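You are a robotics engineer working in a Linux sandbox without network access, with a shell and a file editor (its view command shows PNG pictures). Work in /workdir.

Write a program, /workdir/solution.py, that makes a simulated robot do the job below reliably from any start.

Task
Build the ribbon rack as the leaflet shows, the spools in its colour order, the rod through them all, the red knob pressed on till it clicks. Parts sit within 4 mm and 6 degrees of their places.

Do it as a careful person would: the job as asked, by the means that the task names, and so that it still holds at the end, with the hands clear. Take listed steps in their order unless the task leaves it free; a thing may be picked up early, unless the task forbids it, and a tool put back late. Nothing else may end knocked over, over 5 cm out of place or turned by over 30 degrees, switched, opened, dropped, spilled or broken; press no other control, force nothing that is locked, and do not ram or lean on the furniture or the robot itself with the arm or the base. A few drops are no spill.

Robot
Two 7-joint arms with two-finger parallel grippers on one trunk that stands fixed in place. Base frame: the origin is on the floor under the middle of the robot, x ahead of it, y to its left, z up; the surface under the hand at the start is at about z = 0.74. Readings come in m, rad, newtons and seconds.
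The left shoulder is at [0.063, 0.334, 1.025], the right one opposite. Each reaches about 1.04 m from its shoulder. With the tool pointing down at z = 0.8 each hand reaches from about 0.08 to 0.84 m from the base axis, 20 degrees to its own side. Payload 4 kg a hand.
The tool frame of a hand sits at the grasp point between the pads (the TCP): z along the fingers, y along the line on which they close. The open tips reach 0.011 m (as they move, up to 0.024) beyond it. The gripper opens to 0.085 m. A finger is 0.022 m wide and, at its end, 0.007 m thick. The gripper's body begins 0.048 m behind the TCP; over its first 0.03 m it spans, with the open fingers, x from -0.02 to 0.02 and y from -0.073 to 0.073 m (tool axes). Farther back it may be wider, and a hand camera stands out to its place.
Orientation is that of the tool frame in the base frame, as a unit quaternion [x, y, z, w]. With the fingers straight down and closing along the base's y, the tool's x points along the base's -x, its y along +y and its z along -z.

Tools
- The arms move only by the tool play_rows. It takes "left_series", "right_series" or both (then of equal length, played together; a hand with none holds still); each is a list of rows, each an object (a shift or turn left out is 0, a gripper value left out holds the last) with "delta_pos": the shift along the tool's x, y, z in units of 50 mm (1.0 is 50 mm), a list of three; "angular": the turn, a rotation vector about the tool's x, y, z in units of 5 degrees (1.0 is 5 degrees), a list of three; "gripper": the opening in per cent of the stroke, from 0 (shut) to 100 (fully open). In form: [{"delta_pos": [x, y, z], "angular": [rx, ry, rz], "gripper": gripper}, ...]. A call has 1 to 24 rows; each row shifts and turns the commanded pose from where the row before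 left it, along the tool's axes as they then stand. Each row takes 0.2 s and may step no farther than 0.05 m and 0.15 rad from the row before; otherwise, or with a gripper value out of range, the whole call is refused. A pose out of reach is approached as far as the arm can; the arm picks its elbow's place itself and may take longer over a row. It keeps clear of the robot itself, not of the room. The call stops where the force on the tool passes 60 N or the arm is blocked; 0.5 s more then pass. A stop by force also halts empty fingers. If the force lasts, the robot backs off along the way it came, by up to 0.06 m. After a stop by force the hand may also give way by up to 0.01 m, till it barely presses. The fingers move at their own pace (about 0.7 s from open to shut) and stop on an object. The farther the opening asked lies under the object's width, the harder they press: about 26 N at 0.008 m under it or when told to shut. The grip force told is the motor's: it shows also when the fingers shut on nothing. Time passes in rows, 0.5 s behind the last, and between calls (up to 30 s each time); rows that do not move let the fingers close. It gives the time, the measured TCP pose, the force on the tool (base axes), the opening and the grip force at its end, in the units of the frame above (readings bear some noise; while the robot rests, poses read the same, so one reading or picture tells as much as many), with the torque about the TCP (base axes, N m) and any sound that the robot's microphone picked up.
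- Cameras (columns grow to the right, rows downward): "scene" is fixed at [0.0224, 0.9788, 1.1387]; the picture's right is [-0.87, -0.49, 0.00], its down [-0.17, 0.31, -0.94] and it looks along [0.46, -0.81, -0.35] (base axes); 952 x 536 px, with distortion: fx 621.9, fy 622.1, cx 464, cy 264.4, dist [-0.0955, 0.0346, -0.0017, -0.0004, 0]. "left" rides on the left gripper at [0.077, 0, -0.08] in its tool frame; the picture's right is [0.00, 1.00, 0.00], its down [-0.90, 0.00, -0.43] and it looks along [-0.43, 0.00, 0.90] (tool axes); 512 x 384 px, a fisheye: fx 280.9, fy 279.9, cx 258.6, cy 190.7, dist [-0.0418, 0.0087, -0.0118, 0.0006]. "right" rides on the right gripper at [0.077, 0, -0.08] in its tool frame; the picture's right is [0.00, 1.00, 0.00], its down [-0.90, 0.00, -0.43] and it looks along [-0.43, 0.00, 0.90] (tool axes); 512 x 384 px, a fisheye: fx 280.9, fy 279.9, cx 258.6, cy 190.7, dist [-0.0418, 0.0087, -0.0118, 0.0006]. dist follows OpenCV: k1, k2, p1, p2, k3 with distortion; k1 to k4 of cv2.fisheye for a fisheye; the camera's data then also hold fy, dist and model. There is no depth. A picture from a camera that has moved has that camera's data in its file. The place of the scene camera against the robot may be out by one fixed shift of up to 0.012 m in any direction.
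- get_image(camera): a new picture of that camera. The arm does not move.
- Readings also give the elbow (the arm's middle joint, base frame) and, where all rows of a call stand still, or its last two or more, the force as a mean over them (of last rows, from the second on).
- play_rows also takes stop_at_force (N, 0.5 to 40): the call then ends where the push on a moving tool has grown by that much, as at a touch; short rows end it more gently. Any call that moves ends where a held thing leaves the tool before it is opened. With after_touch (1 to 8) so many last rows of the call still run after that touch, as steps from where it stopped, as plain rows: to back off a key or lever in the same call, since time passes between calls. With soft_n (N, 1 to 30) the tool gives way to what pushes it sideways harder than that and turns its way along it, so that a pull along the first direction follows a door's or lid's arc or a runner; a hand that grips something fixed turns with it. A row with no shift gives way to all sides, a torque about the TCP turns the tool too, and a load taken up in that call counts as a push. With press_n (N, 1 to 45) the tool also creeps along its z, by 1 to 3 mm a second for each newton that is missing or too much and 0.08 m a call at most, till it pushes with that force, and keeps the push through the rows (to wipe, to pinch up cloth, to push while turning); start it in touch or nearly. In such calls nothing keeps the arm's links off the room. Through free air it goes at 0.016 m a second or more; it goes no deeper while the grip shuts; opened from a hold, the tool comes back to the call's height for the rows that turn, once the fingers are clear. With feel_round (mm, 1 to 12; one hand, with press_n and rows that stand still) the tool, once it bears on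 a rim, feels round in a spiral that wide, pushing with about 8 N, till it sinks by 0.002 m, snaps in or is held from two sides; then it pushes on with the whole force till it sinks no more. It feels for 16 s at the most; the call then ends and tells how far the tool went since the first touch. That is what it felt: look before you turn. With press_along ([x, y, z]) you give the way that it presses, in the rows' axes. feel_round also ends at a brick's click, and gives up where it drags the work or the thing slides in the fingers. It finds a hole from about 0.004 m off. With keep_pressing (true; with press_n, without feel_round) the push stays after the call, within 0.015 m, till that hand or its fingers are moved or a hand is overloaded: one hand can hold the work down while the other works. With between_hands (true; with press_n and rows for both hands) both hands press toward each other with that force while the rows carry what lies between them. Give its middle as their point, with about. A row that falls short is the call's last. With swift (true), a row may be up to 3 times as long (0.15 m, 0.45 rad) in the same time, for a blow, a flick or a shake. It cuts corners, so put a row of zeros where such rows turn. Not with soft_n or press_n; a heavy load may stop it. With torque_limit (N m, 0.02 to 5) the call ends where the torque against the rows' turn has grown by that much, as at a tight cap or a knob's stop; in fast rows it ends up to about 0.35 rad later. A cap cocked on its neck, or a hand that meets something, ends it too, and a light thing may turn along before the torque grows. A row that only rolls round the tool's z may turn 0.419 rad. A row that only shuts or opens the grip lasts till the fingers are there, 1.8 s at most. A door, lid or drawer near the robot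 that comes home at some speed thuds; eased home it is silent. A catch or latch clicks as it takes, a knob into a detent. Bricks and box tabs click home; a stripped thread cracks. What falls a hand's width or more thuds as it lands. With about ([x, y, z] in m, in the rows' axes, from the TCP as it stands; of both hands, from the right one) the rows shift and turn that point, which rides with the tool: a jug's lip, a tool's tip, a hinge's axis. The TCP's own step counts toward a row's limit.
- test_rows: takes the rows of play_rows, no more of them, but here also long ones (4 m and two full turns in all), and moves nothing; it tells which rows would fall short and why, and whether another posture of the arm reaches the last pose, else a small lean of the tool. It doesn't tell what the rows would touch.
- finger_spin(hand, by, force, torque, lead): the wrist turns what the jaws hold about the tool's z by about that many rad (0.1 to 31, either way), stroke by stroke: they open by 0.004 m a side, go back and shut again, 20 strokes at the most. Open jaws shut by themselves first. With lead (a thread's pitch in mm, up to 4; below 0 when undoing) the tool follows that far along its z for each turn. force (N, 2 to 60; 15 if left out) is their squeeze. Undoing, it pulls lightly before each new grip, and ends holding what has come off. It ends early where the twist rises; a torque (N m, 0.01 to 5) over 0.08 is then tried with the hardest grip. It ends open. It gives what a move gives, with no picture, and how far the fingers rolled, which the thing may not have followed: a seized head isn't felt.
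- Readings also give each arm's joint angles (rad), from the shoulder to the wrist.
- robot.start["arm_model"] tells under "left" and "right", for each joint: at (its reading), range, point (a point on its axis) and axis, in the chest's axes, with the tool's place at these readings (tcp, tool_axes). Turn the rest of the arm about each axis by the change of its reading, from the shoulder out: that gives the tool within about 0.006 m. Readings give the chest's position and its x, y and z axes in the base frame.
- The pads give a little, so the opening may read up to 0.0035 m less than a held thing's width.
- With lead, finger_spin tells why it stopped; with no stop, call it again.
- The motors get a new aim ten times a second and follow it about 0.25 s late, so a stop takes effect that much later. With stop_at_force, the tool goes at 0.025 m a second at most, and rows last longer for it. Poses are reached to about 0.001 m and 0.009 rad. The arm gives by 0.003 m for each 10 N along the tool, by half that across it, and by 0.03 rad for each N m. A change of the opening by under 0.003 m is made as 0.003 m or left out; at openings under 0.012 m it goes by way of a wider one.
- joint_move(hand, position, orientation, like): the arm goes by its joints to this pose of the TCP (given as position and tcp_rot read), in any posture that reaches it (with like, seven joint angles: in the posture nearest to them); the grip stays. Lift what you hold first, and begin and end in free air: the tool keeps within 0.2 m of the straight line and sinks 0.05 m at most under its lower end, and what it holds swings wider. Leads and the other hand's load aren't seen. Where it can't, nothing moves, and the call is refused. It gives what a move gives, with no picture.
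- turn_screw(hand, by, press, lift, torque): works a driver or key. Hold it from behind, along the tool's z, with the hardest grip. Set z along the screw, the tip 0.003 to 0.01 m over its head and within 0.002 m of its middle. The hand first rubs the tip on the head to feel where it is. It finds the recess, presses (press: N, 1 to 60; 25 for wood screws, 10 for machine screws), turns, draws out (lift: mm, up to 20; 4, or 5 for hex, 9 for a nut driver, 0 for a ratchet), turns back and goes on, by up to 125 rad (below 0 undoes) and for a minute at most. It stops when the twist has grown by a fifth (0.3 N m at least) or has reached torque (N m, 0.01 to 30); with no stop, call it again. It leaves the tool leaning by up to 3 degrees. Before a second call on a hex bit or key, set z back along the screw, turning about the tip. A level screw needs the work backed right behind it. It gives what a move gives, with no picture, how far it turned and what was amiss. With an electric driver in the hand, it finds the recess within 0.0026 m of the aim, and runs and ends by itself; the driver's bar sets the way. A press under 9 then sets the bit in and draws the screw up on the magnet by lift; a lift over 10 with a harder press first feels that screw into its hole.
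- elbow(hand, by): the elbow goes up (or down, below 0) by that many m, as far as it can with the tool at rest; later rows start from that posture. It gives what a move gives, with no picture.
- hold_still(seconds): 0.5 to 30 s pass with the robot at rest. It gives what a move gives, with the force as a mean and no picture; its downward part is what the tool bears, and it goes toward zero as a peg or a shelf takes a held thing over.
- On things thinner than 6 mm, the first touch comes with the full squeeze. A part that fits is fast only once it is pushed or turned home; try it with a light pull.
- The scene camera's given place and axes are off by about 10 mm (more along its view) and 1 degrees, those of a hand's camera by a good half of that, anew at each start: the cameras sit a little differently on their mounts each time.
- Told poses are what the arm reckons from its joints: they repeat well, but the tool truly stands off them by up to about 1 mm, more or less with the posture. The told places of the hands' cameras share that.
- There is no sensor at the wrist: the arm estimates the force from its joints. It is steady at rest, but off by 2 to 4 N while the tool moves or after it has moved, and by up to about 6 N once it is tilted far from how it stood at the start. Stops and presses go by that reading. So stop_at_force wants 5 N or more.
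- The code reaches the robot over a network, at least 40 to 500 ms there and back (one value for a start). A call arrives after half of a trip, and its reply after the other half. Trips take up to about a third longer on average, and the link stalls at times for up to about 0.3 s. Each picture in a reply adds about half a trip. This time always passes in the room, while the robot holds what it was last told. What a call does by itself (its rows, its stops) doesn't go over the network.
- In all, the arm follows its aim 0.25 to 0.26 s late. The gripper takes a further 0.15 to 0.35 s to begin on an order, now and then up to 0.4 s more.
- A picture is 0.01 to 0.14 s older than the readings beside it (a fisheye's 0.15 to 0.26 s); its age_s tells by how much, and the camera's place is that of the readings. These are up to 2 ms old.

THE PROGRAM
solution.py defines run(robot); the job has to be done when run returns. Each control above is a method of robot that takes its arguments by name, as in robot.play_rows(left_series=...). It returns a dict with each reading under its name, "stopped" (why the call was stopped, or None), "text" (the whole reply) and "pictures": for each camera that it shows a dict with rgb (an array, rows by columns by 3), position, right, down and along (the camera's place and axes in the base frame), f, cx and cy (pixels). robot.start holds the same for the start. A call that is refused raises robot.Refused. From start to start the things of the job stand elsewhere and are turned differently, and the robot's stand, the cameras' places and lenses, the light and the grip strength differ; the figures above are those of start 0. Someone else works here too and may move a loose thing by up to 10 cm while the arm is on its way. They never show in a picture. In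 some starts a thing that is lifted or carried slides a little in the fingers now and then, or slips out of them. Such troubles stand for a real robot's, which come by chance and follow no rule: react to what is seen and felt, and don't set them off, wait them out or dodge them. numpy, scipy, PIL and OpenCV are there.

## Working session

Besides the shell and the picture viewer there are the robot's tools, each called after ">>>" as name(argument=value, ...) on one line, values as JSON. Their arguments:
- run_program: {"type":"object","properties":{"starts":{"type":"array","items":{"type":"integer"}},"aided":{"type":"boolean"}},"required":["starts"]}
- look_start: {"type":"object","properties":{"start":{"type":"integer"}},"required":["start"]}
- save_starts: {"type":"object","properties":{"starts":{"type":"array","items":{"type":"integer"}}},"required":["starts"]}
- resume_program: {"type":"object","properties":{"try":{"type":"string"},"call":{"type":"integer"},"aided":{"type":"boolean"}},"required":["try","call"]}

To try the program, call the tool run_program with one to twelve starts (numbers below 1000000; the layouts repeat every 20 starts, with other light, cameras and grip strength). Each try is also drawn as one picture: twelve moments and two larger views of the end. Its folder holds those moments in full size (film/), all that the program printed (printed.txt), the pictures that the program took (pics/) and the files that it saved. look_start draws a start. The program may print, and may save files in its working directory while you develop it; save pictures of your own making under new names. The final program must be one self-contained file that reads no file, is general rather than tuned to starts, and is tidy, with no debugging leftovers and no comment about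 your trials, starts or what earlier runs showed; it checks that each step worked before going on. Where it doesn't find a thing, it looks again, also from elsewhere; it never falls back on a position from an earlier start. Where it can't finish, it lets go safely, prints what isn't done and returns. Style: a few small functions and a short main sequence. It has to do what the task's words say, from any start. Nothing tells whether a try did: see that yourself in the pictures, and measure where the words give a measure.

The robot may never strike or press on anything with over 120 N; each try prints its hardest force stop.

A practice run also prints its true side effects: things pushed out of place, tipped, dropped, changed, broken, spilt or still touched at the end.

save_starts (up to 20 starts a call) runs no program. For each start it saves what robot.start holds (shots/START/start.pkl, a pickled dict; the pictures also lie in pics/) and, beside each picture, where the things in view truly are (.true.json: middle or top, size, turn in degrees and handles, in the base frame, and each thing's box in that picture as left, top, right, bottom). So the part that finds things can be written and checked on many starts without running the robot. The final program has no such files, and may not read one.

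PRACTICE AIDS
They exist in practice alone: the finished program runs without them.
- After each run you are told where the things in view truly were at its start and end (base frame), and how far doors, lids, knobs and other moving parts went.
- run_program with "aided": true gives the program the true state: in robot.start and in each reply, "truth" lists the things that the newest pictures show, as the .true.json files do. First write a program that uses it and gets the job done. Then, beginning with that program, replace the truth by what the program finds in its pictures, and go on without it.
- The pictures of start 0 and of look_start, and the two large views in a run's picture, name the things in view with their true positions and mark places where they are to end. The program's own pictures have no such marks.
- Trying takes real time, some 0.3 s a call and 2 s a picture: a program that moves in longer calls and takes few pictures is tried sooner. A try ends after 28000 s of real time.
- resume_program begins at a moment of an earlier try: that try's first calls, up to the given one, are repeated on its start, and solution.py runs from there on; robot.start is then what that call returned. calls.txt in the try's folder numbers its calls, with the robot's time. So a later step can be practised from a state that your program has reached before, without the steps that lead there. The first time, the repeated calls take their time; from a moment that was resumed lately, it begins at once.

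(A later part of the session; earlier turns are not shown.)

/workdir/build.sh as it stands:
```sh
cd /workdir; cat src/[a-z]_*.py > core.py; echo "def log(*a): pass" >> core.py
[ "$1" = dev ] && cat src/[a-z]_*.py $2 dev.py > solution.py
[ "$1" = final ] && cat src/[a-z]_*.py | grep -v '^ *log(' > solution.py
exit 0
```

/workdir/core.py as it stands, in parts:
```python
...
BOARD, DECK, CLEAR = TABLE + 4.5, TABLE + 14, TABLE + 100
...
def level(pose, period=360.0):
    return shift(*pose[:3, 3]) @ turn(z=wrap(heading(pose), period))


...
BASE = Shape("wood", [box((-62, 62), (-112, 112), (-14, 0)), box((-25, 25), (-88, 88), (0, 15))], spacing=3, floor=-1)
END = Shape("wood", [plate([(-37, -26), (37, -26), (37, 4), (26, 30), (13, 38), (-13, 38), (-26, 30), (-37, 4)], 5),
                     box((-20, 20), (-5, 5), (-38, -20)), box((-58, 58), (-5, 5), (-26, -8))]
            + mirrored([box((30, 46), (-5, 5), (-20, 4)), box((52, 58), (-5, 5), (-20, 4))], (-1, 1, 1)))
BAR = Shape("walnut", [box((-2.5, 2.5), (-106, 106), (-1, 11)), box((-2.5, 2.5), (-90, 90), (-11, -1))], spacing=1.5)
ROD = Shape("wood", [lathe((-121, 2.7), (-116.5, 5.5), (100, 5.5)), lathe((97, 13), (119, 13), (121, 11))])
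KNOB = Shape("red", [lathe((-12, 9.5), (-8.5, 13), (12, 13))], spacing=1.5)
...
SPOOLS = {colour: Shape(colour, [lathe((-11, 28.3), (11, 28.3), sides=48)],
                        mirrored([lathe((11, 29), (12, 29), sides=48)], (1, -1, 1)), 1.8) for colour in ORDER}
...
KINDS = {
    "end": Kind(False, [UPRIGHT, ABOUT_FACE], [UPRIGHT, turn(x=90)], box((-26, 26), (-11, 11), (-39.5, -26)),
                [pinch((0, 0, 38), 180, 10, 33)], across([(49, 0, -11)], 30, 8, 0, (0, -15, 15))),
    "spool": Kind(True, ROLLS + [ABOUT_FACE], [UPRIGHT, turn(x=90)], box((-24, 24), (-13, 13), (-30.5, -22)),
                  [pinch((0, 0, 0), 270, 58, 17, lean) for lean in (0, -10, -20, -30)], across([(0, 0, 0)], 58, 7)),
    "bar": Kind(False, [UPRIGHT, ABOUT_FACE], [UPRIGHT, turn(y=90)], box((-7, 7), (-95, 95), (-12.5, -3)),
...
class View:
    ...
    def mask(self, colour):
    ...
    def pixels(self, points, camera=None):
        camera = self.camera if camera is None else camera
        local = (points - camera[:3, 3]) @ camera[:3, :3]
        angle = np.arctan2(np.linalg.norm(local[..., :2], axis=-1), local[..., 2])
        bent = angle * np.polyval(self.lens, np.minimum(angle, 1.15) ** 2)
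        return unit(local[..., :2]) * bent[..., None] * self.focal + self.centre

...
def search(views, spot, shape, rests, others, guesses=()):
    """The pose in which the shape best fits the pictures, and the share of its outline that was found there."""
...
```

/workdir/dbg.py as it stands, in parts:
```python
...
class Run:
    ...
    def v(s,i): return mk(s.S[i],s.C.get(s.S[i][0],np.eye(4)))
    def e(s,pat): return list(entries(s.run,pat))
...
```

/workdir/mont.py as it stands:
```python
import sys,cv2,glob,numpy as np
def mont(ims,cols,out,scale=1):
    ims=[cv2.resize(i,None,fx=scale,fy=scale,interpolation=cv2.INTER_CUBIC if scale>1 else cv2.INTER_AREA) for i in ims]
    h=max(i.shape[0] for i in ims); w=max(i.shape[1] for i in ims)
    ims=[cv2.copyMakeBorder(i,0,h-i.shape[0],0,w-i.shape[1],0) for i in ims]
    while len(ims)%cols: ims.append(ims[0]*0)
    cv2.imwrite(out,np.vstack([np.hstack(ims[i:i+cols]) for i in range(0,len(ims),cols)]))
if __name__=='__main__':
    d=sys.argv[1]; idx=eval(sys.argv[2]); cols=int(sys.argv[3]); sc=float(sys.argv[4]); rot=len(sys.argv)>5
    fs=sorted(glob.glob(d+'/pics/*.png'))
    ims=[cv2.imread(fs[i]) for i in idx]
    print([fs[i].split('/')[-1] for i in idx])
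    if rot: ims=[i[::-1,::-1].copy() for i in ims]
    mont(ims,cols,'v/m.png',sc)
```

View /workdir/runs/014_start1/film.png

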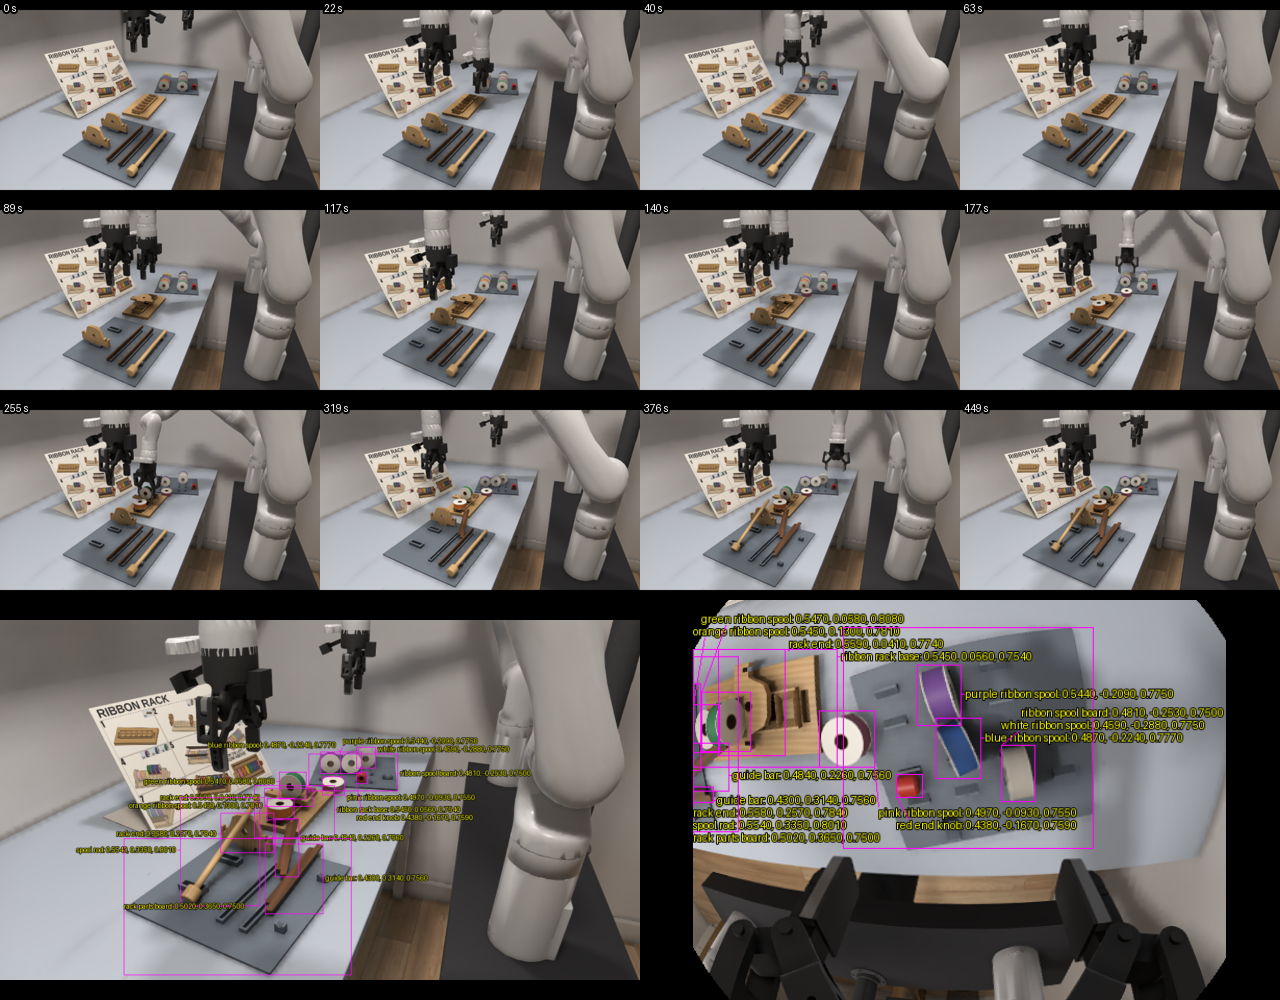

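>>> run_program(starts=[2,4,9,10,14], aided=true)

```text
start 2: the program ran to its end; ended at 440 s after 230 calls; force stops 0; side effects: rack pink is still touched; picture: runs/015_start2/film.png
truly, at the start (base frame, m): ribbon rack base middle [0.425, 0.02, 0.754], turned -87.0 degrees; rack end middle [0.487, 0.352, 0.784], turned -98.0 degrees; guide bar middle [0.389, 0.315, 0.757], turned -98.0 degrees; rack end middle [0.473, 0.253, 0.784], turned -98.0 degrees; guide bar middle [0.345, 0.321, 0.757], turned -98.0 degrees; pink ribbon spool middle [0.353, -0.237, 0.775], turned 169.0 degrees; orange ribbon spool middle [0.462, -0.197, 0.775], turned 169.0 degrees; yellow ribbon spool middle [0.439, -0.315, 0.775], turned 169.0 degrees; green ribbon spool middle [0.364, -0.178, 0.775], turned 169.0 degrees; blue ribbon spool middle [0.33, -0.355, 0.775], turned 169.0 degrees; purple ribbon spool middle [0.451, -0.256, 0.775], turned 169.0 degrees; spool rod middle [0.298, 0.328, 0.764], turned -112.0 degrees; red end knob middle [0.294, -0.195, 0.765], turned 80.0 degrees; white ribbon spool middle [0.341, -0.296, 0.775], turned 169.0 degrees; ribbon spool board middle [0.376, -0.272, 0.75], turned -101.0 degrees; ribbon rack leaflet middle [0.7, 0.016, 0.873], turned -85.0 degrees
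truly, at the end (base frame, m): ribbon rack base middle [0.425, 0.045, 0.754], turned -87.0 degrees; rack end middle [0.451, 0.197, 0.751], turned -26.0 degrees; guide bar middle [0.386, 0.18, 0.758], turned -106.0 degrees; rack end middle [0.43, 0.064, 0.79], turned -87.0 degrees; guide bar middle [0.35, 0.26, 0.757], turned -96.0 degrees; pink ribbon spool middle [-0.004, -0.025, 0.769], turned -3.0 degrees; orange ribbon spool middle [0.428, 0.012, 0.787], turned 130.0 degrees; yellow ribbon spool middle [0.348, -0.054, 0.76], turned -65.0 degrees; green ribbon spool middle [0.374, -0.131, 0.757], turned -110.0 degrees; blue ribbon spool middle [0.43, -0.079, 0.762], turned 126.0 degrees; purple ribbon spool middle [0.456, -0.134, 0.755], turned -113.0 degrees; spool rod middle [0.439, 0.271, 0.761], turned 174.0 degrees; red end knob middle [0.36, -0.215, 0.759], turned -173.0 degrees; rack parts board middle [0.409, 0.312, 0.75], turned -98.0 degrees; white ribbon spool middle [0.342, -0.296, 0.775], turned 169.0 degrees; ribbon spool board middle [0.376, -0.272, 0.75], turned -101.0 degrees

start 4: the program ran to its end; ended at 454 s after 226 calls; force stops 0; side effects: rack pink on the floor; rack yellow on the floor; picture: runs/015_start4/film.png
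truly, at the start (base frame, m): ribbon rack base middle [0.477, 0.062, 0.754], turned -87.0 degrees; rack end middle [0.504, 0.431, 0.784], turned -79.0 degrees; guide bar middle [0.423, 0.364, 0.757], turned -79.0 degrees; rack end middle [0.523, 0.333, 0.784], turned -79.0 degrees; guide bar middle [0.38, 0.355, 0.757], turned -79.0 degrees; pink ribbon spool middle [0.404, -0.203, 0.775], turned -174.0 degrees; orange ribbon spool middle [0.497, -0.132, 0.775], turned -174.0 degrees; yellow ribbon spool middle [0.511, -0.251, 0.775], turned -174.0 degrees; green ribbon spool middle [0.398, -0.143, 0.775], turned -174.0 degrees; blue ribbon spool middle [0.418, -0.322, 0.775], turned -174.0 degrees; purple ribbon spool middle [0.504, -0.192, 0.775], turned -174.0 degrees; spool rod middle [0.333, 0.346, 0.764], turned -93.0 degrees; red end knob middle [0.336, -0.181, 0.765], turned 97.0 degrees; white ribbon spool middle [0.411, -0.263, 0.775], turned -174.0 degrees; ribbon spool board middle [0.437, -0.23, 0.75], turned -84.0 degrees; rack parts board middle [0.443, 0.368, 0.75], turned -79.0 degrees
truly, at the end (base frame, m): ribbon rack base middle [0.477, 0.061, 0.754], turned -87.0 degrees; rack end middle [0.47, 0.275, 0.784], turned -81.0 degrees; guide bar middle [0.48, 0.217, 0.811], turned -88.0 degrees; rack end middle [0.571, 0.055, 0.754], turned -177.0 degrees; guide bar middle [0.395, 0.301, 0.756], turned -81.0 degrees; orange ribbon spool middle [0.478, 0.063, 0.781], turned 104.0 degrees; yellow ribbon spool middle [0.329, -0.013, 0.012], turned 28.0 degrees; green ribbon spool middle [0.397, -0.144, 0.775], turned 7.0 degrees; blue ribbon spool middle [0.48, 0.017, 0.783], turned -178.0 degrees; purple ribbon spool middle [0.495, -0.079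, 0.756], turned -95.0 degrees; spool rod middle [0.463, 0.31, 0.813], turned -59.0 degrees; red end knob middle [0.417, -0.074, 0.753], turned 81.0 degrees; white ribbon spool middle [0.412, -0.263, 0.775], turned -174.0 degrees; rack parts board middle [0.442, 0.368, 0.75], turned -79.0 degrees; ribbon spool board middle [0.438, -0.229, 0.75], turned -84.0 degrees; ribbon rack leaflet middle [0.744, 0.069, 0.873], turned -93.0 degrees

start 9: the program ran to its end; ended at 466 s after 220 calls; force stops 0; side effects: none; picture: runs/015_start9/film.png
truly, at the start (base frame, m): ribbon rack base middle [0.436, 0.039, 0.754], turned -96.0 degrees; rack end middle [0.465, 0.389, 0.784], turned -89.0 degrees; guide bar middle [0.374, 0.337, 0.757], turned -89.0 degrees; rack end middle [0.467, 0.289, 0.784], turned -89.0 degrees; guide bar middle [0.33, 0.335, 0.757], turned -89.0 degrees; pink ribbon spool middle [0.369, -0.246, 0.775], turned 175.0 degrees; orange ribbon spool middle [0.474, -0.195, 0.775], turned 175.0 degrees; yellow ribbon spool middle [0.464, -0.314, 0.775], turned 175.0 degrees; green ribbon spool middle [0.375, -0.186, 0.775], turned 175.0 degrees; blue ribbon spool middle [0.359, -0.365, 0.775], turned 175.0 degrees; purple ribbon spool middle [0.469, -0.254, 0.775], turned 175.0 degrees; spool rod middle [0.282, 0.334, 0.764], turned -103.0 degrees; red end knob middle [0.306, -0.21, 0.765], turned 85.0 degrees; white ribbon spool middle [0.364, -0.305, 0.775], turned 175.0 degrees; ribbon spool board middle [0.396, -0.278, 0.75], turned -95.0 degrees; ribbon rack leaflet middle [0.706, 0.01, 0.873], turned -84.0 degrees
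truly, at the end (base frame, m): ribbon rack base middle [0.434, 0.037, 0.754], turned -96.0 degrees; rack end middle [0.45, 0.2, 0.751], turned 96.0 degrees; guide bar middle [0.358, 0.198, 0.748], turned -88.0 degrees; rack end middle [0.434, 0.079, 0.797], turned -96.0 degrees; guide bar middle [0.352, 0.284, 0.753], turned -91.0 degrees; pink ribbon spool middle [0.411, -0.099, 0.759], turned 99.0 degrees; orange ribbon spool middle [0.49, 0.032, 0.766], turned 86.0 degrees; yellow ribbon spool middle [0.433, 0.033, 0.781], turned 56.0 degrees; green ribbon spool middle [0.358, -0.367, 0.831], turned -5.0 degrees; blue ribbon spool middle [0.358, -0.364, 0.774], turned 176.0 degrees; purple ribbon spool middle [0.46, -0.131, 0.755], turned -111.0 degrees; spool rod middle [0.454, 0.305, 0.763], turned 174.0 degrees; red end knob middle [0.365, -0.155, 0.759], turned -14.0 degrees; white ribbon spool middle [0.363, -0.305, 0.775], turned -5.0 degrees; ribbon spool board middle [0.396, -0.278, 0.75], turned -95.0 degrees; rack parts board middle [0.394, 0.337, 0.75], turned -89.0 degrees

start 10: the program ran to its end; ended at 469 s after 224 calls; force stops 0; side effects: none; picture: runs/015_start10/film.png
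truly, at the start (base frame, m): ribbon rack base middle [0.421, 0.11, 0.754], turned -105.0 degrees; rack end middle [0.468, 0.452, 0.784], turned -91.0 degrees; guide bar middle [0.375, 0.404, 0.757], turned -91.0 degrees; rack end middle [0.466, 0.352, 0.784], turned -91.0 degrees; guide bar middle [0.331, 0.405, 0.757], turned -91.0 degrees; pink ribbon spool middle [0.349, -0.183, 0.775], turned -157.0 degrees; orange ribbon spool middle [0.418, -0.089, 0.775], turned -157.0 degrees; yellow ribbon spool middle [0.465, -0.2, 0.775], turned -157.0 degrees; green ribbon spool middle [0.326, -0.128, 0.775], turned -157.0 degrees; blue ribbon spool middle [0.396, -0.294, 0.775], turned -157.0 degrees; purple ribbon spool middle [0.441, -0.144, 0.775], turned -157.0 degrees; spool rod middle [0.283, 0.406, 0.764], turned -105.0 degrees; red end knob middle [0.277, -0.182, 0.765], turned 113.0 degrees; white ribbon spool middle [0.373, -0.239, 0.775], turned -157.0 degrees; ribbon spool board middle [0.388, -0.2, 0.75], turned -67.0 degrees; ribbon rack leaflet middle [0.71, 0.11, 0.873], turned -96.0 degrees
truly, at the end (base frame, m): ribbon rack base middle [0.42, 0.109, 0.754], turned -105.0 degrees; rack end middle [0.458, 0.315, 0.784], turned -99.0 degrees; guide bar middle [0.409, 0.265, 0.782], turned -97.0 degrees; rack end middle [0.424, 0.118, 0.774], turned 176.0 degrees; guide bar middle [0.33, 0.355, 0.756], turned -98.0 degrees; pink ribbon spool middle [0.402, 0.051, 0.782], turned -88.0 degrees; orange ribbon spool middle [0.454, 0.236, 0.76], turned -92.0 degrees; yellow ribbon spool middle [0.43, 0.122, 0.808], turned 155.0 degrees; green ribbon spool middle [0.425, 0.095, 0.807], turned 165.0 degrees; blue ribbon spool middle [0.386, -0.159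, 0.775], turned -153.0 degrees; purple ribbon spool middle [0.442, -0.144, 0.775], turned -162.0 degrees; spool rod middle [0.509, 0.331, 0.788], turned -175.0 degrees; red end knob middle [0.328, -0.122, 0.759], turned -176.0 degrees; white ribbon spool middle [0.373, -0.238, 0.775], turned -157.0 degrees; rack parts board middle [0.395, 0.403, 0.75], turned -91.0 degrees; ribbon spool board middle [0.389, -0.199, 0.75], turned -67.0 degrees

start 14: the program ran to its end; ended at 431 s after 219 calls; force stops 0; side effects: rack knob is still touched; picture: runs/015_start14/film.png
truly, at the start (base frame, m): ribbon rack base middle [0.445, 0.062, 0.754], turned -93.0 degrees; rack end middle [0.469, 0.437, 0.784], turned -79.0 degrees; guide bar middle [0.389, 0.371, 0.757], turned -79.0 degrees; rack end middle [0.488, 0.339, 0.784], turned -79.0 degrees; guide bar middle [0.345, 0.362, 0.757], turned -79.0 degrees; pink ribbon spool middle [0.38, -0.2, 0.775], turned 167.0 degrees; orange ribbon spool middle [0.491, -0.164, 0.775], turned 167.0 degrees; yellow ribbon spool middle [0.465, -0.281, 0.775], turned 167.0 degrees; green ribbon spool middle [0.394, -0.142, 0.775], turned 167.0 degrees; blue ribbon spool middle [0.354, -0.317, 0.775], turned 167.0 degrees; purple ribbon spool middle [0.478, -0.222, 0.775], turned 167.0 degrees; spool rod middle [0.298, 0.353, 0.764], turned -93.0 degrees; red end knob middle [0.323, -0.156, 0.765], turned 78.0 degrees; white ribbon spool middle [0.367, -0.259, 0.775], turned 167.0 degrees; ribbon spool board middle [0.402, -0.236, 0.75], turned -103.0 degrees; ribbon rack leaflet middle [0.708, 0.074, 0.873], turned -91.0 degrees
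truly, at the end (base frame, m): ribbon rack base middle [0.445, 0.062, 0.754], turned -93.0 degrees; rack end middle [0.568, 0.306, 0.75], turned 11.0 degrees; guide bar middle [0.433, 0.234, 0.769], turned -84.0 degrees; rack end middle [0.457, 0.072, 0.774], turned -132.0 degrees; guide bar middle [0.378, 0.305, 0.748], turned -81.0 degrees; pink ribbon spool middle [0.384, 0.023, 0.766], turned -104.0 degrees; orange ribbon spool middle [0.35, 0.249, 0.775], turned 122.0 degrees; yellow ribbon spool middle [0.448, -0.155, 0.774], turned 167.0 degrees; green ribbon spool middle [0.392, -0.141, 0.775], turned -14.0 degrees; blue ribbon spool middle [0.442, 0.02, 0.783], turned 177.0 degrees; purple ribbon spool middle [0.481, -0.047, 0.782], turned 114.0 degrees; spool rod middle [0.468, 0.312, 0.762], turned 160.0 degrees; red end knob middle [0.173, 0.3, 0.745], turned 101.0 degrees; white ribbon spool middle [0.368, -0.259, 0.775], turned 167.0 degrees; rack parts board middle [0.408, 0.374, 0.75], turned -79.0 degrees; ribbon spool board middle [0.403, -0.236, 0.75], turned -103.0 degrees
```

```bash
cd /workdir
cat > t9.py <<'E'
from dbg import *
import sys,time,re
from multiprocessing import Pool
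def one(run):
    R=Run(run); out=[]; ims=[]
    base=level(R.e('calib left')[-1][1]); known={}
    shp=lambda n:{'end':END,'bar':BAR,'rod':ROD,'knob':KNOB}.get(n.split()[-1]) or SPOOLS[n.split()[0]]
    def truth(i,n,pose):
        w=n.split(); key={'end': 'rack end', 'bar': 'guide bar', 'rod': 'spool rod', 'knob': 'knob', 'spool': w[0]}[w[-1]]
        c=[t for j in (i-2,i-1,i) for t in R.truth(j) if key in t['name']]
        if not c: return None
        return min(c,key=lambda t:np.linalg.norm(np.array(t['centre'])*1000-(pose[:3,3] if pose is not None else 0)))
    for i,p,l in R.e(''):
        m=re.search(r'STORED (.*) <',l)
        if m: known[m.group(1)]=p
        m=re.search(r'PLACED (.*) \|',l)
        if m: known.pop(m.group(1))
        m=re.search(r'ROUND (?:dropped|blocked|missed) (.*) \[(.*)\]',l)
        if m:
            n=m.group(1); spot=np.array(m.group(2).split(),float); known.pop(n)
            views=[R.v(j) for j in (i-2,i-1,i)]; others=[(shp(k),v) for k,v in known.items()]+[(BASE,base)]
            t0=time.process_time()
            pose,share=search(views,spot,shp(n),KINDS[n.split()[-1]].rests,others)
            dt=time.process_time()-t0; t=truth(i,n,pose)
            if pose is None: out.append('%s p%d %s none %s'%(run,i,n,t and t['centre'])); continue
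            out.append('%s p%d %-12s share %.2f err %s yaxis %s | y%s t%s %.1fs'%(run,i,n,share,t and (pose[:3,3]-np.array(t['centre'])*1000).round(),pose[:3,1],t and t['yaw'],t and t['tilt'],dt))
            known[n]=pose
            ims.append((i,n,pose,share))
    return out,ims
if __name__=='__main__':
    runs=['014_start1']+['015_start%d'%k for k in (2,4,9,10,14)]
    with Pool(6) as P: res=P.map(one,runs)
    for o,_ in res: print('\n'.join(o))
    pickle.dump({r:x[1] for r,x in zip(runs,res)},open('t9.pkl','wb'))
E
sh build.sh; nproc; OMP_NUM_THREADS=1 OPENBLAS_NUM_THREADS=1 python t9.py | cut -c5-
```

```text
2
start1 p20 right end    share 0.51 err [-240.  143.   12.] yaxis [ 0.79 -0.08 -0.61] | y-129.0 t90 5.4s
start1 p23 left end     share 0.93 err [-1.  1.  1.] yaxis [-0.07 -1.   -0.  ] | y-94.0 t0 5.2s
start1 p26 pink spool   share 0.82 err [-0.  1.  2.] yaxis [-0.01  0.1   0.99] | y109.0 t173 1.9s
start1 p29 orange spool share 0.81 err [-0.  0.  2.] yaxis [-0.01  0.01  1.  ] | y-106.0 t0 3.2s
start1 p32 blue spool   share 0.82 err [-0.  2.  3.] yaxis [-0.42  0.89  0.17] | y68.0 t100 2.3s
start1 p35 purple spool share 0.94 err [0. 1. 2.] yaxis [ 0.27 -0.96  0.02] | y-51.0 t90 2.5s
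start1 p38 far bar      share 0.86 err [-0. -0.  3.] yaxis [ 0.3  -0.95  0.01] | y-73.0 t90 1.8s
start1 p41 near bar     share 0.83 err [-1.  1.  1.] yaxis [-0.03 -1.    0.03] | y-92.0 t108 1.1s
start1 p44 rod          share 0.33 err [-214.  255.   -7.] yaxis [-0.03 -1.   -0.03] | y-64.0 t69 1.0s
start1 p47 knob         share 0.80 err [0. 1. 0.] yaxis [-0.16  0.99 -0.04] | y-172.0 t90 1.1s
start2 p20 right end    share 0.47 err [  5. -13.  33.] yaxis [ 0.65  0.75 -0.11] | y-93.0 t14 4.6s
start2 p23 left end     share 0.70 err [-0. -1.  1.] yaxis [-0.01  0.06  1.  ] | y96.0 t90 3.0s
start2 p26 pink spool none [-0.004, -0.024, 0.769]
start2 p29 orange spool share 0.08 err [ -7.  -6. -27.] yaxis [-0.2  -0.14  0.97] | y112.0 t180 2.4s
start2 p35 green spool none [0.363, -0.178, 0.774]
start2 p38 purple spool none [0.456, -0.134, 0.756]
start2 p41 far bar      share 0.79 err [ 0. -0.  3.] yaxis [-0.29 -0.96 -0.01] | y-107.0 t93 2.0s
start2 p44 near bar     share 0.89 err [ 1. -1.  0.] yaxis [-0.11 -0.99  0.  ] | y-96.0 t0 1.7s
start2 p47 rod          share 0.06 err [-218.  334.   59.] yaxis [ 0.25 -0.97  0.02] | y174.0 t89 2.0s
start2 p50 knob         share 0.77 err [-0.  0.  0.] yaxis [ 0.1  -0.99  0.04] | y-173.0 t90 2.2s
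start4 p20 right end    share 0.73 err [-2.  0. -0.] yaxis [0.27 0.02 0.96] | y174.0 t99 5.4s
start4 p23 left end     share 0.93 err [-0. -1.  1.] yaxis [ 0.13 -0.99 -0.  ] | y-82.0 t10 4.7s
start4 p26 pink spool none [1.005, 0.201, 0.012]
start4 p29 orange spool share 0.94 err [-1. -1.  1.] yaxis [-0.36  0.66  0.66] | y114.0 t131 2.5s
start4 p35 green spool  share 0.84 err [-1. -1.  1.] yaxis [ 0.11 -0.99  0.01] | y-174.0 t90 2.6s
start4 p38 purple spool none [0.495, -0.079, 0.756]
start4 p41 far bar      share 0.82 err [  1. -12.  -4.] yaxis [-0.1   0.91  0.41] | y-84.0 t23 2.0s
start4 p44 near bar     share 0.91 err [-0. -1.  4.] yaxis [ 0.16 -0.99 -0.01] | y-81.0 t90 2.0s
start4 p47 rod          share 0.30 err [-134.  292.   33.] yaxis [-0.22 -0.95 -0.23] | y-58.0 t63 1.8s
start4 p50 knob         share 0.42 err [-4.  1.  2.] yaxis [ 0.34  0.91 -0.25] | y81.0 t90 2.2s
start9 p20 right end    share 0.48 err [ -1. -20.  28.] yaxis [-0.82 -0.57  0.06] | y-95.0 t14 4.5s
start9 p23 left end     share 0.88 err [ 1. -0.  1.] yaxis [0.06 1.   0.  ] | y-93.0 t0 3.1s
start9 p26 pink spool   share 0.80 err [ 0. -1.  2.] yaxis [-0.03 -0.27  0.96] | y98.0 t164 2.4s
start9 p29 orange spool share 0.07 err [-23.  12.  10.] yaxis [-0.23 -0.97  0.09] | y81.0 t157 1.9s
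start9 p35 blue spool none [0.359, -0.364, 0.774]
start9 p38 purple spool none [0.461, -0.132, 0.755]
start9 p41 far bar      share 0.80 err [ 0. -1.  1.] yaxis [-0.11  0.99 -0.  ] | y-83.0 t66 2.0s
start9 p44 near bar     share 0.77 err [1. 0. 1.] yaxis [0.03 1.   0.01] | y-91.0 t90 1.9s
start9 p47 rod          share 0.40 err [-271.  279.  -20.] yaxis [-0.07 -1.   -0.05] | y174.0 t90 1.9s
start9 p50 knob         share 0.78 err [0. 1. 1.] yaxis [-0.05 -1.    0.04] | y-14.0 t88 1.7s
start10 p20 right end    share 0.13 err [  13. -357.   24.] yaxis [-0.93  0.11 -0.34] | y-144.0 t90 3.6s
start10 p23 left end     share 0.91 err [-0. -0.  0.] yaxis [0.13 0.99 0.  ] | y-97.0 t0 3.9s
start10 p26 pink spool   share 0.15 err [  1.  20. -10.] yaxis [ 0.35  0.89 -0.29] | y-90.0 t20 2.4s
start10 p29 orange spool share 0.92 err [ 0. -0.  2.] yaxis [0.08 0.32 0.94] | y-91.0 t18 2.2s
start10 p32 blue spool   share 0.91 err [0. 0. 2.] yaxis [-0.38  0.93 -0.01] | y-157.0 t90 2.4s
start10 p35 purple spool share 0.93 err [-0.  0.  2.] yaxis [ 0.38 -0.92  0.01] | y-162.0 t90 2.5s
start10 p38 far bar      share 0.90 err [ 0. -1.  1.] yaxis [0.12 0.96 0.25] | y-97.0 t42 2.3s
start10 p41 near bar     share 0.90 err [-0. -0.  2.] yaxis [ 0.14  0.99 -0.  ] | y-98.0 t90 1.8s
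start10 p44 rod          share 0.89 err [-0. -0.  1.] yaxis [ 0.07  0.96 -0.26] | y-175.0 t76 1.0s
start10 p47 knob         share 0.85 err [-1. -0. -0.] yaxis [-0.14  0.99 -0.08] | y-176.0 t90 1.6s
start14 p20 right end    share 0.00 err [  25. -283.    7.] yaxis [-1.    0.06 -0.04] | y-134.0 t90 4.1s
start14 p23 left end     share 0.85 err [ 0. -1.  1.] yaxis [0.05 1.   0.  ] | y-93.0 t13 4.5s
start14 p26 pink spool   share 0.80 err [-0. -1.  1.] yaxis [-0.49 -0.14  0.86] | y-96.0 t30 2.2s
start14 p29 orange spool share 0.89 err [ 1. -2.  2.] yaxis [-0.09 -1.    0.03] | y177.0 t88 2.0s
start14 p35 green spool  share 0.72 err [ 0. -1.  2.] yaxis [0.21 0.98 0.  ] | y-12.0 t90 2.5s
start14 p38 purple spool share 0.86 err [-1. -1.  2.] yaxis [-0.91 -0.41 -0.01] | y114.0 t90 2.6s
start14 p41 far bar      share 0.83 err [ 2. -2.  2.] yaxis [-0.09  0.99 -0.12] | y-84.0 t8 2.3s
start14 p44 near bar     share 0.84 err [ 1. -1.  2.] yaxis [-0.15  0.99  0.  ] | y-81.0 t90 2.0s
start14 p47 rod          share 0.22 err [-271.  277.   -4.] yaxis [-0.2  -0.97 -0.11] | y160.0 t94 1.4s
start14 p50 knob         share 0.21 err [ 236. -300.   34.] yaxis [-0.68 -0.64  0.36] | y112.0 t140 1.3s
```

```bash
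cd /workdir && cat > t10.py <<'E'
from dbg import *
import sys
# crops round the true place of a part in three views
def crops(run,i,key,size=70,scale=3):
    R=Run(run); out=[]
    for j in (i-2,i-1,i):
        v=R.v(j); c=[t for k in (i-2,i-1,i) for t in R.truth(k) if key in t['name']]
        t=min(c,key=lambda t:t['centre'][1]); u=v.pixels(np.array(t['centre'])*1000)
        im=np.clip(v.rgb[...,::-1],0,255).astype(np.uint8)
        im=cv2.getRectSubPix(im,(2*size,2*size),tuple(np.clip(u,0,[511,383]).astype(float)))
        im=cv2.resize(im,None,fx=scale,fy=scale,interpolation=cv2.INTER_CUBIC); cv2.putText(im,'%s p%d'%(run[9:],j),(3,14),0,0.45,(0,0,255),1); out.append(im)
    return out
if __name__=='__main__':
    ims=[]
    for run,i,key in eval(sys.argv[1]): ims+=crops(('014' if run==1 else '015')+'_start%d'%run,i,key,int(sys.argv[2]),float(sys.argv[3]))
    mont(ims,6,'v/m.png',1)
E
python t10.py "[(2,29,'orange'),(2,38,'purple'),(4,38,'purple'),(9,29,'orange'),(9,38,'purple'),(10,26,'pink'),(4,50,'knob'),(2,35,'green')]" 45 2.4
```

```text
(no output)
```

View /workdir/v/m.png

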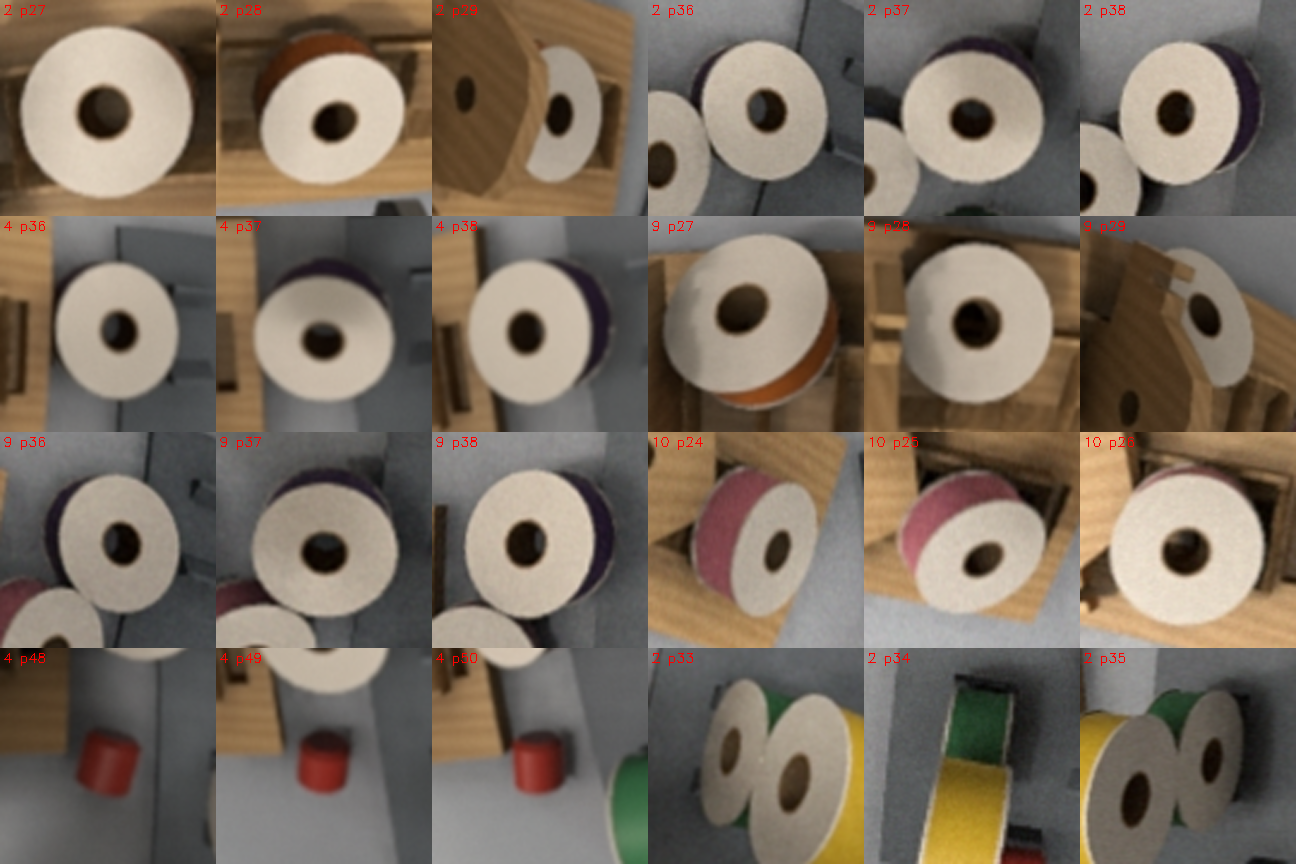

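```bash
cd /workdir && cat > t11.py <<'E'
from dbg import *
ims=[]
for run,i,key in [(2,29,'orange'),(2,38,'purple'),(4,38,'purple'),(9,29,'orange'),(9,38,'purple'),(10,26,'pink'),(1,26,'pink'),(14,26,'pink')]:
    R=Run(('014' if run==1 else '015')+'_start%d'%run)
    for j in (i-2,i-1,i):
        v=R.v(j); c=[t for k in (i-2,i-1,i) for t in R.truth(k) if key in t['name']]
        u=v.pixels(np.array(c[0]['centre'])*1000)
        im=np.clip(v.rgb[...,::-1],0,255).astype(np.uint8); im[v.mask(key)>0]=(255,0,255); im[v.mask('card')>0]=(0,255,0)
        im=cv2.getRectSubPix(im,(140,140),tuple(np.clip(u,0,[511,383]).astype(float)))
        im=cv2.resize(im,None,fx=1.5,fy=1.5,interpolation=cv2.INTER_NEAREST); cv2.putText(im,'%s p%d'%(run,j),(3,14),0,0.45,(0,0,255),1); ims.append(im)
mont(ims,6,'v/m.png',1)
E
python t11.py
```

```text
(no output)
```

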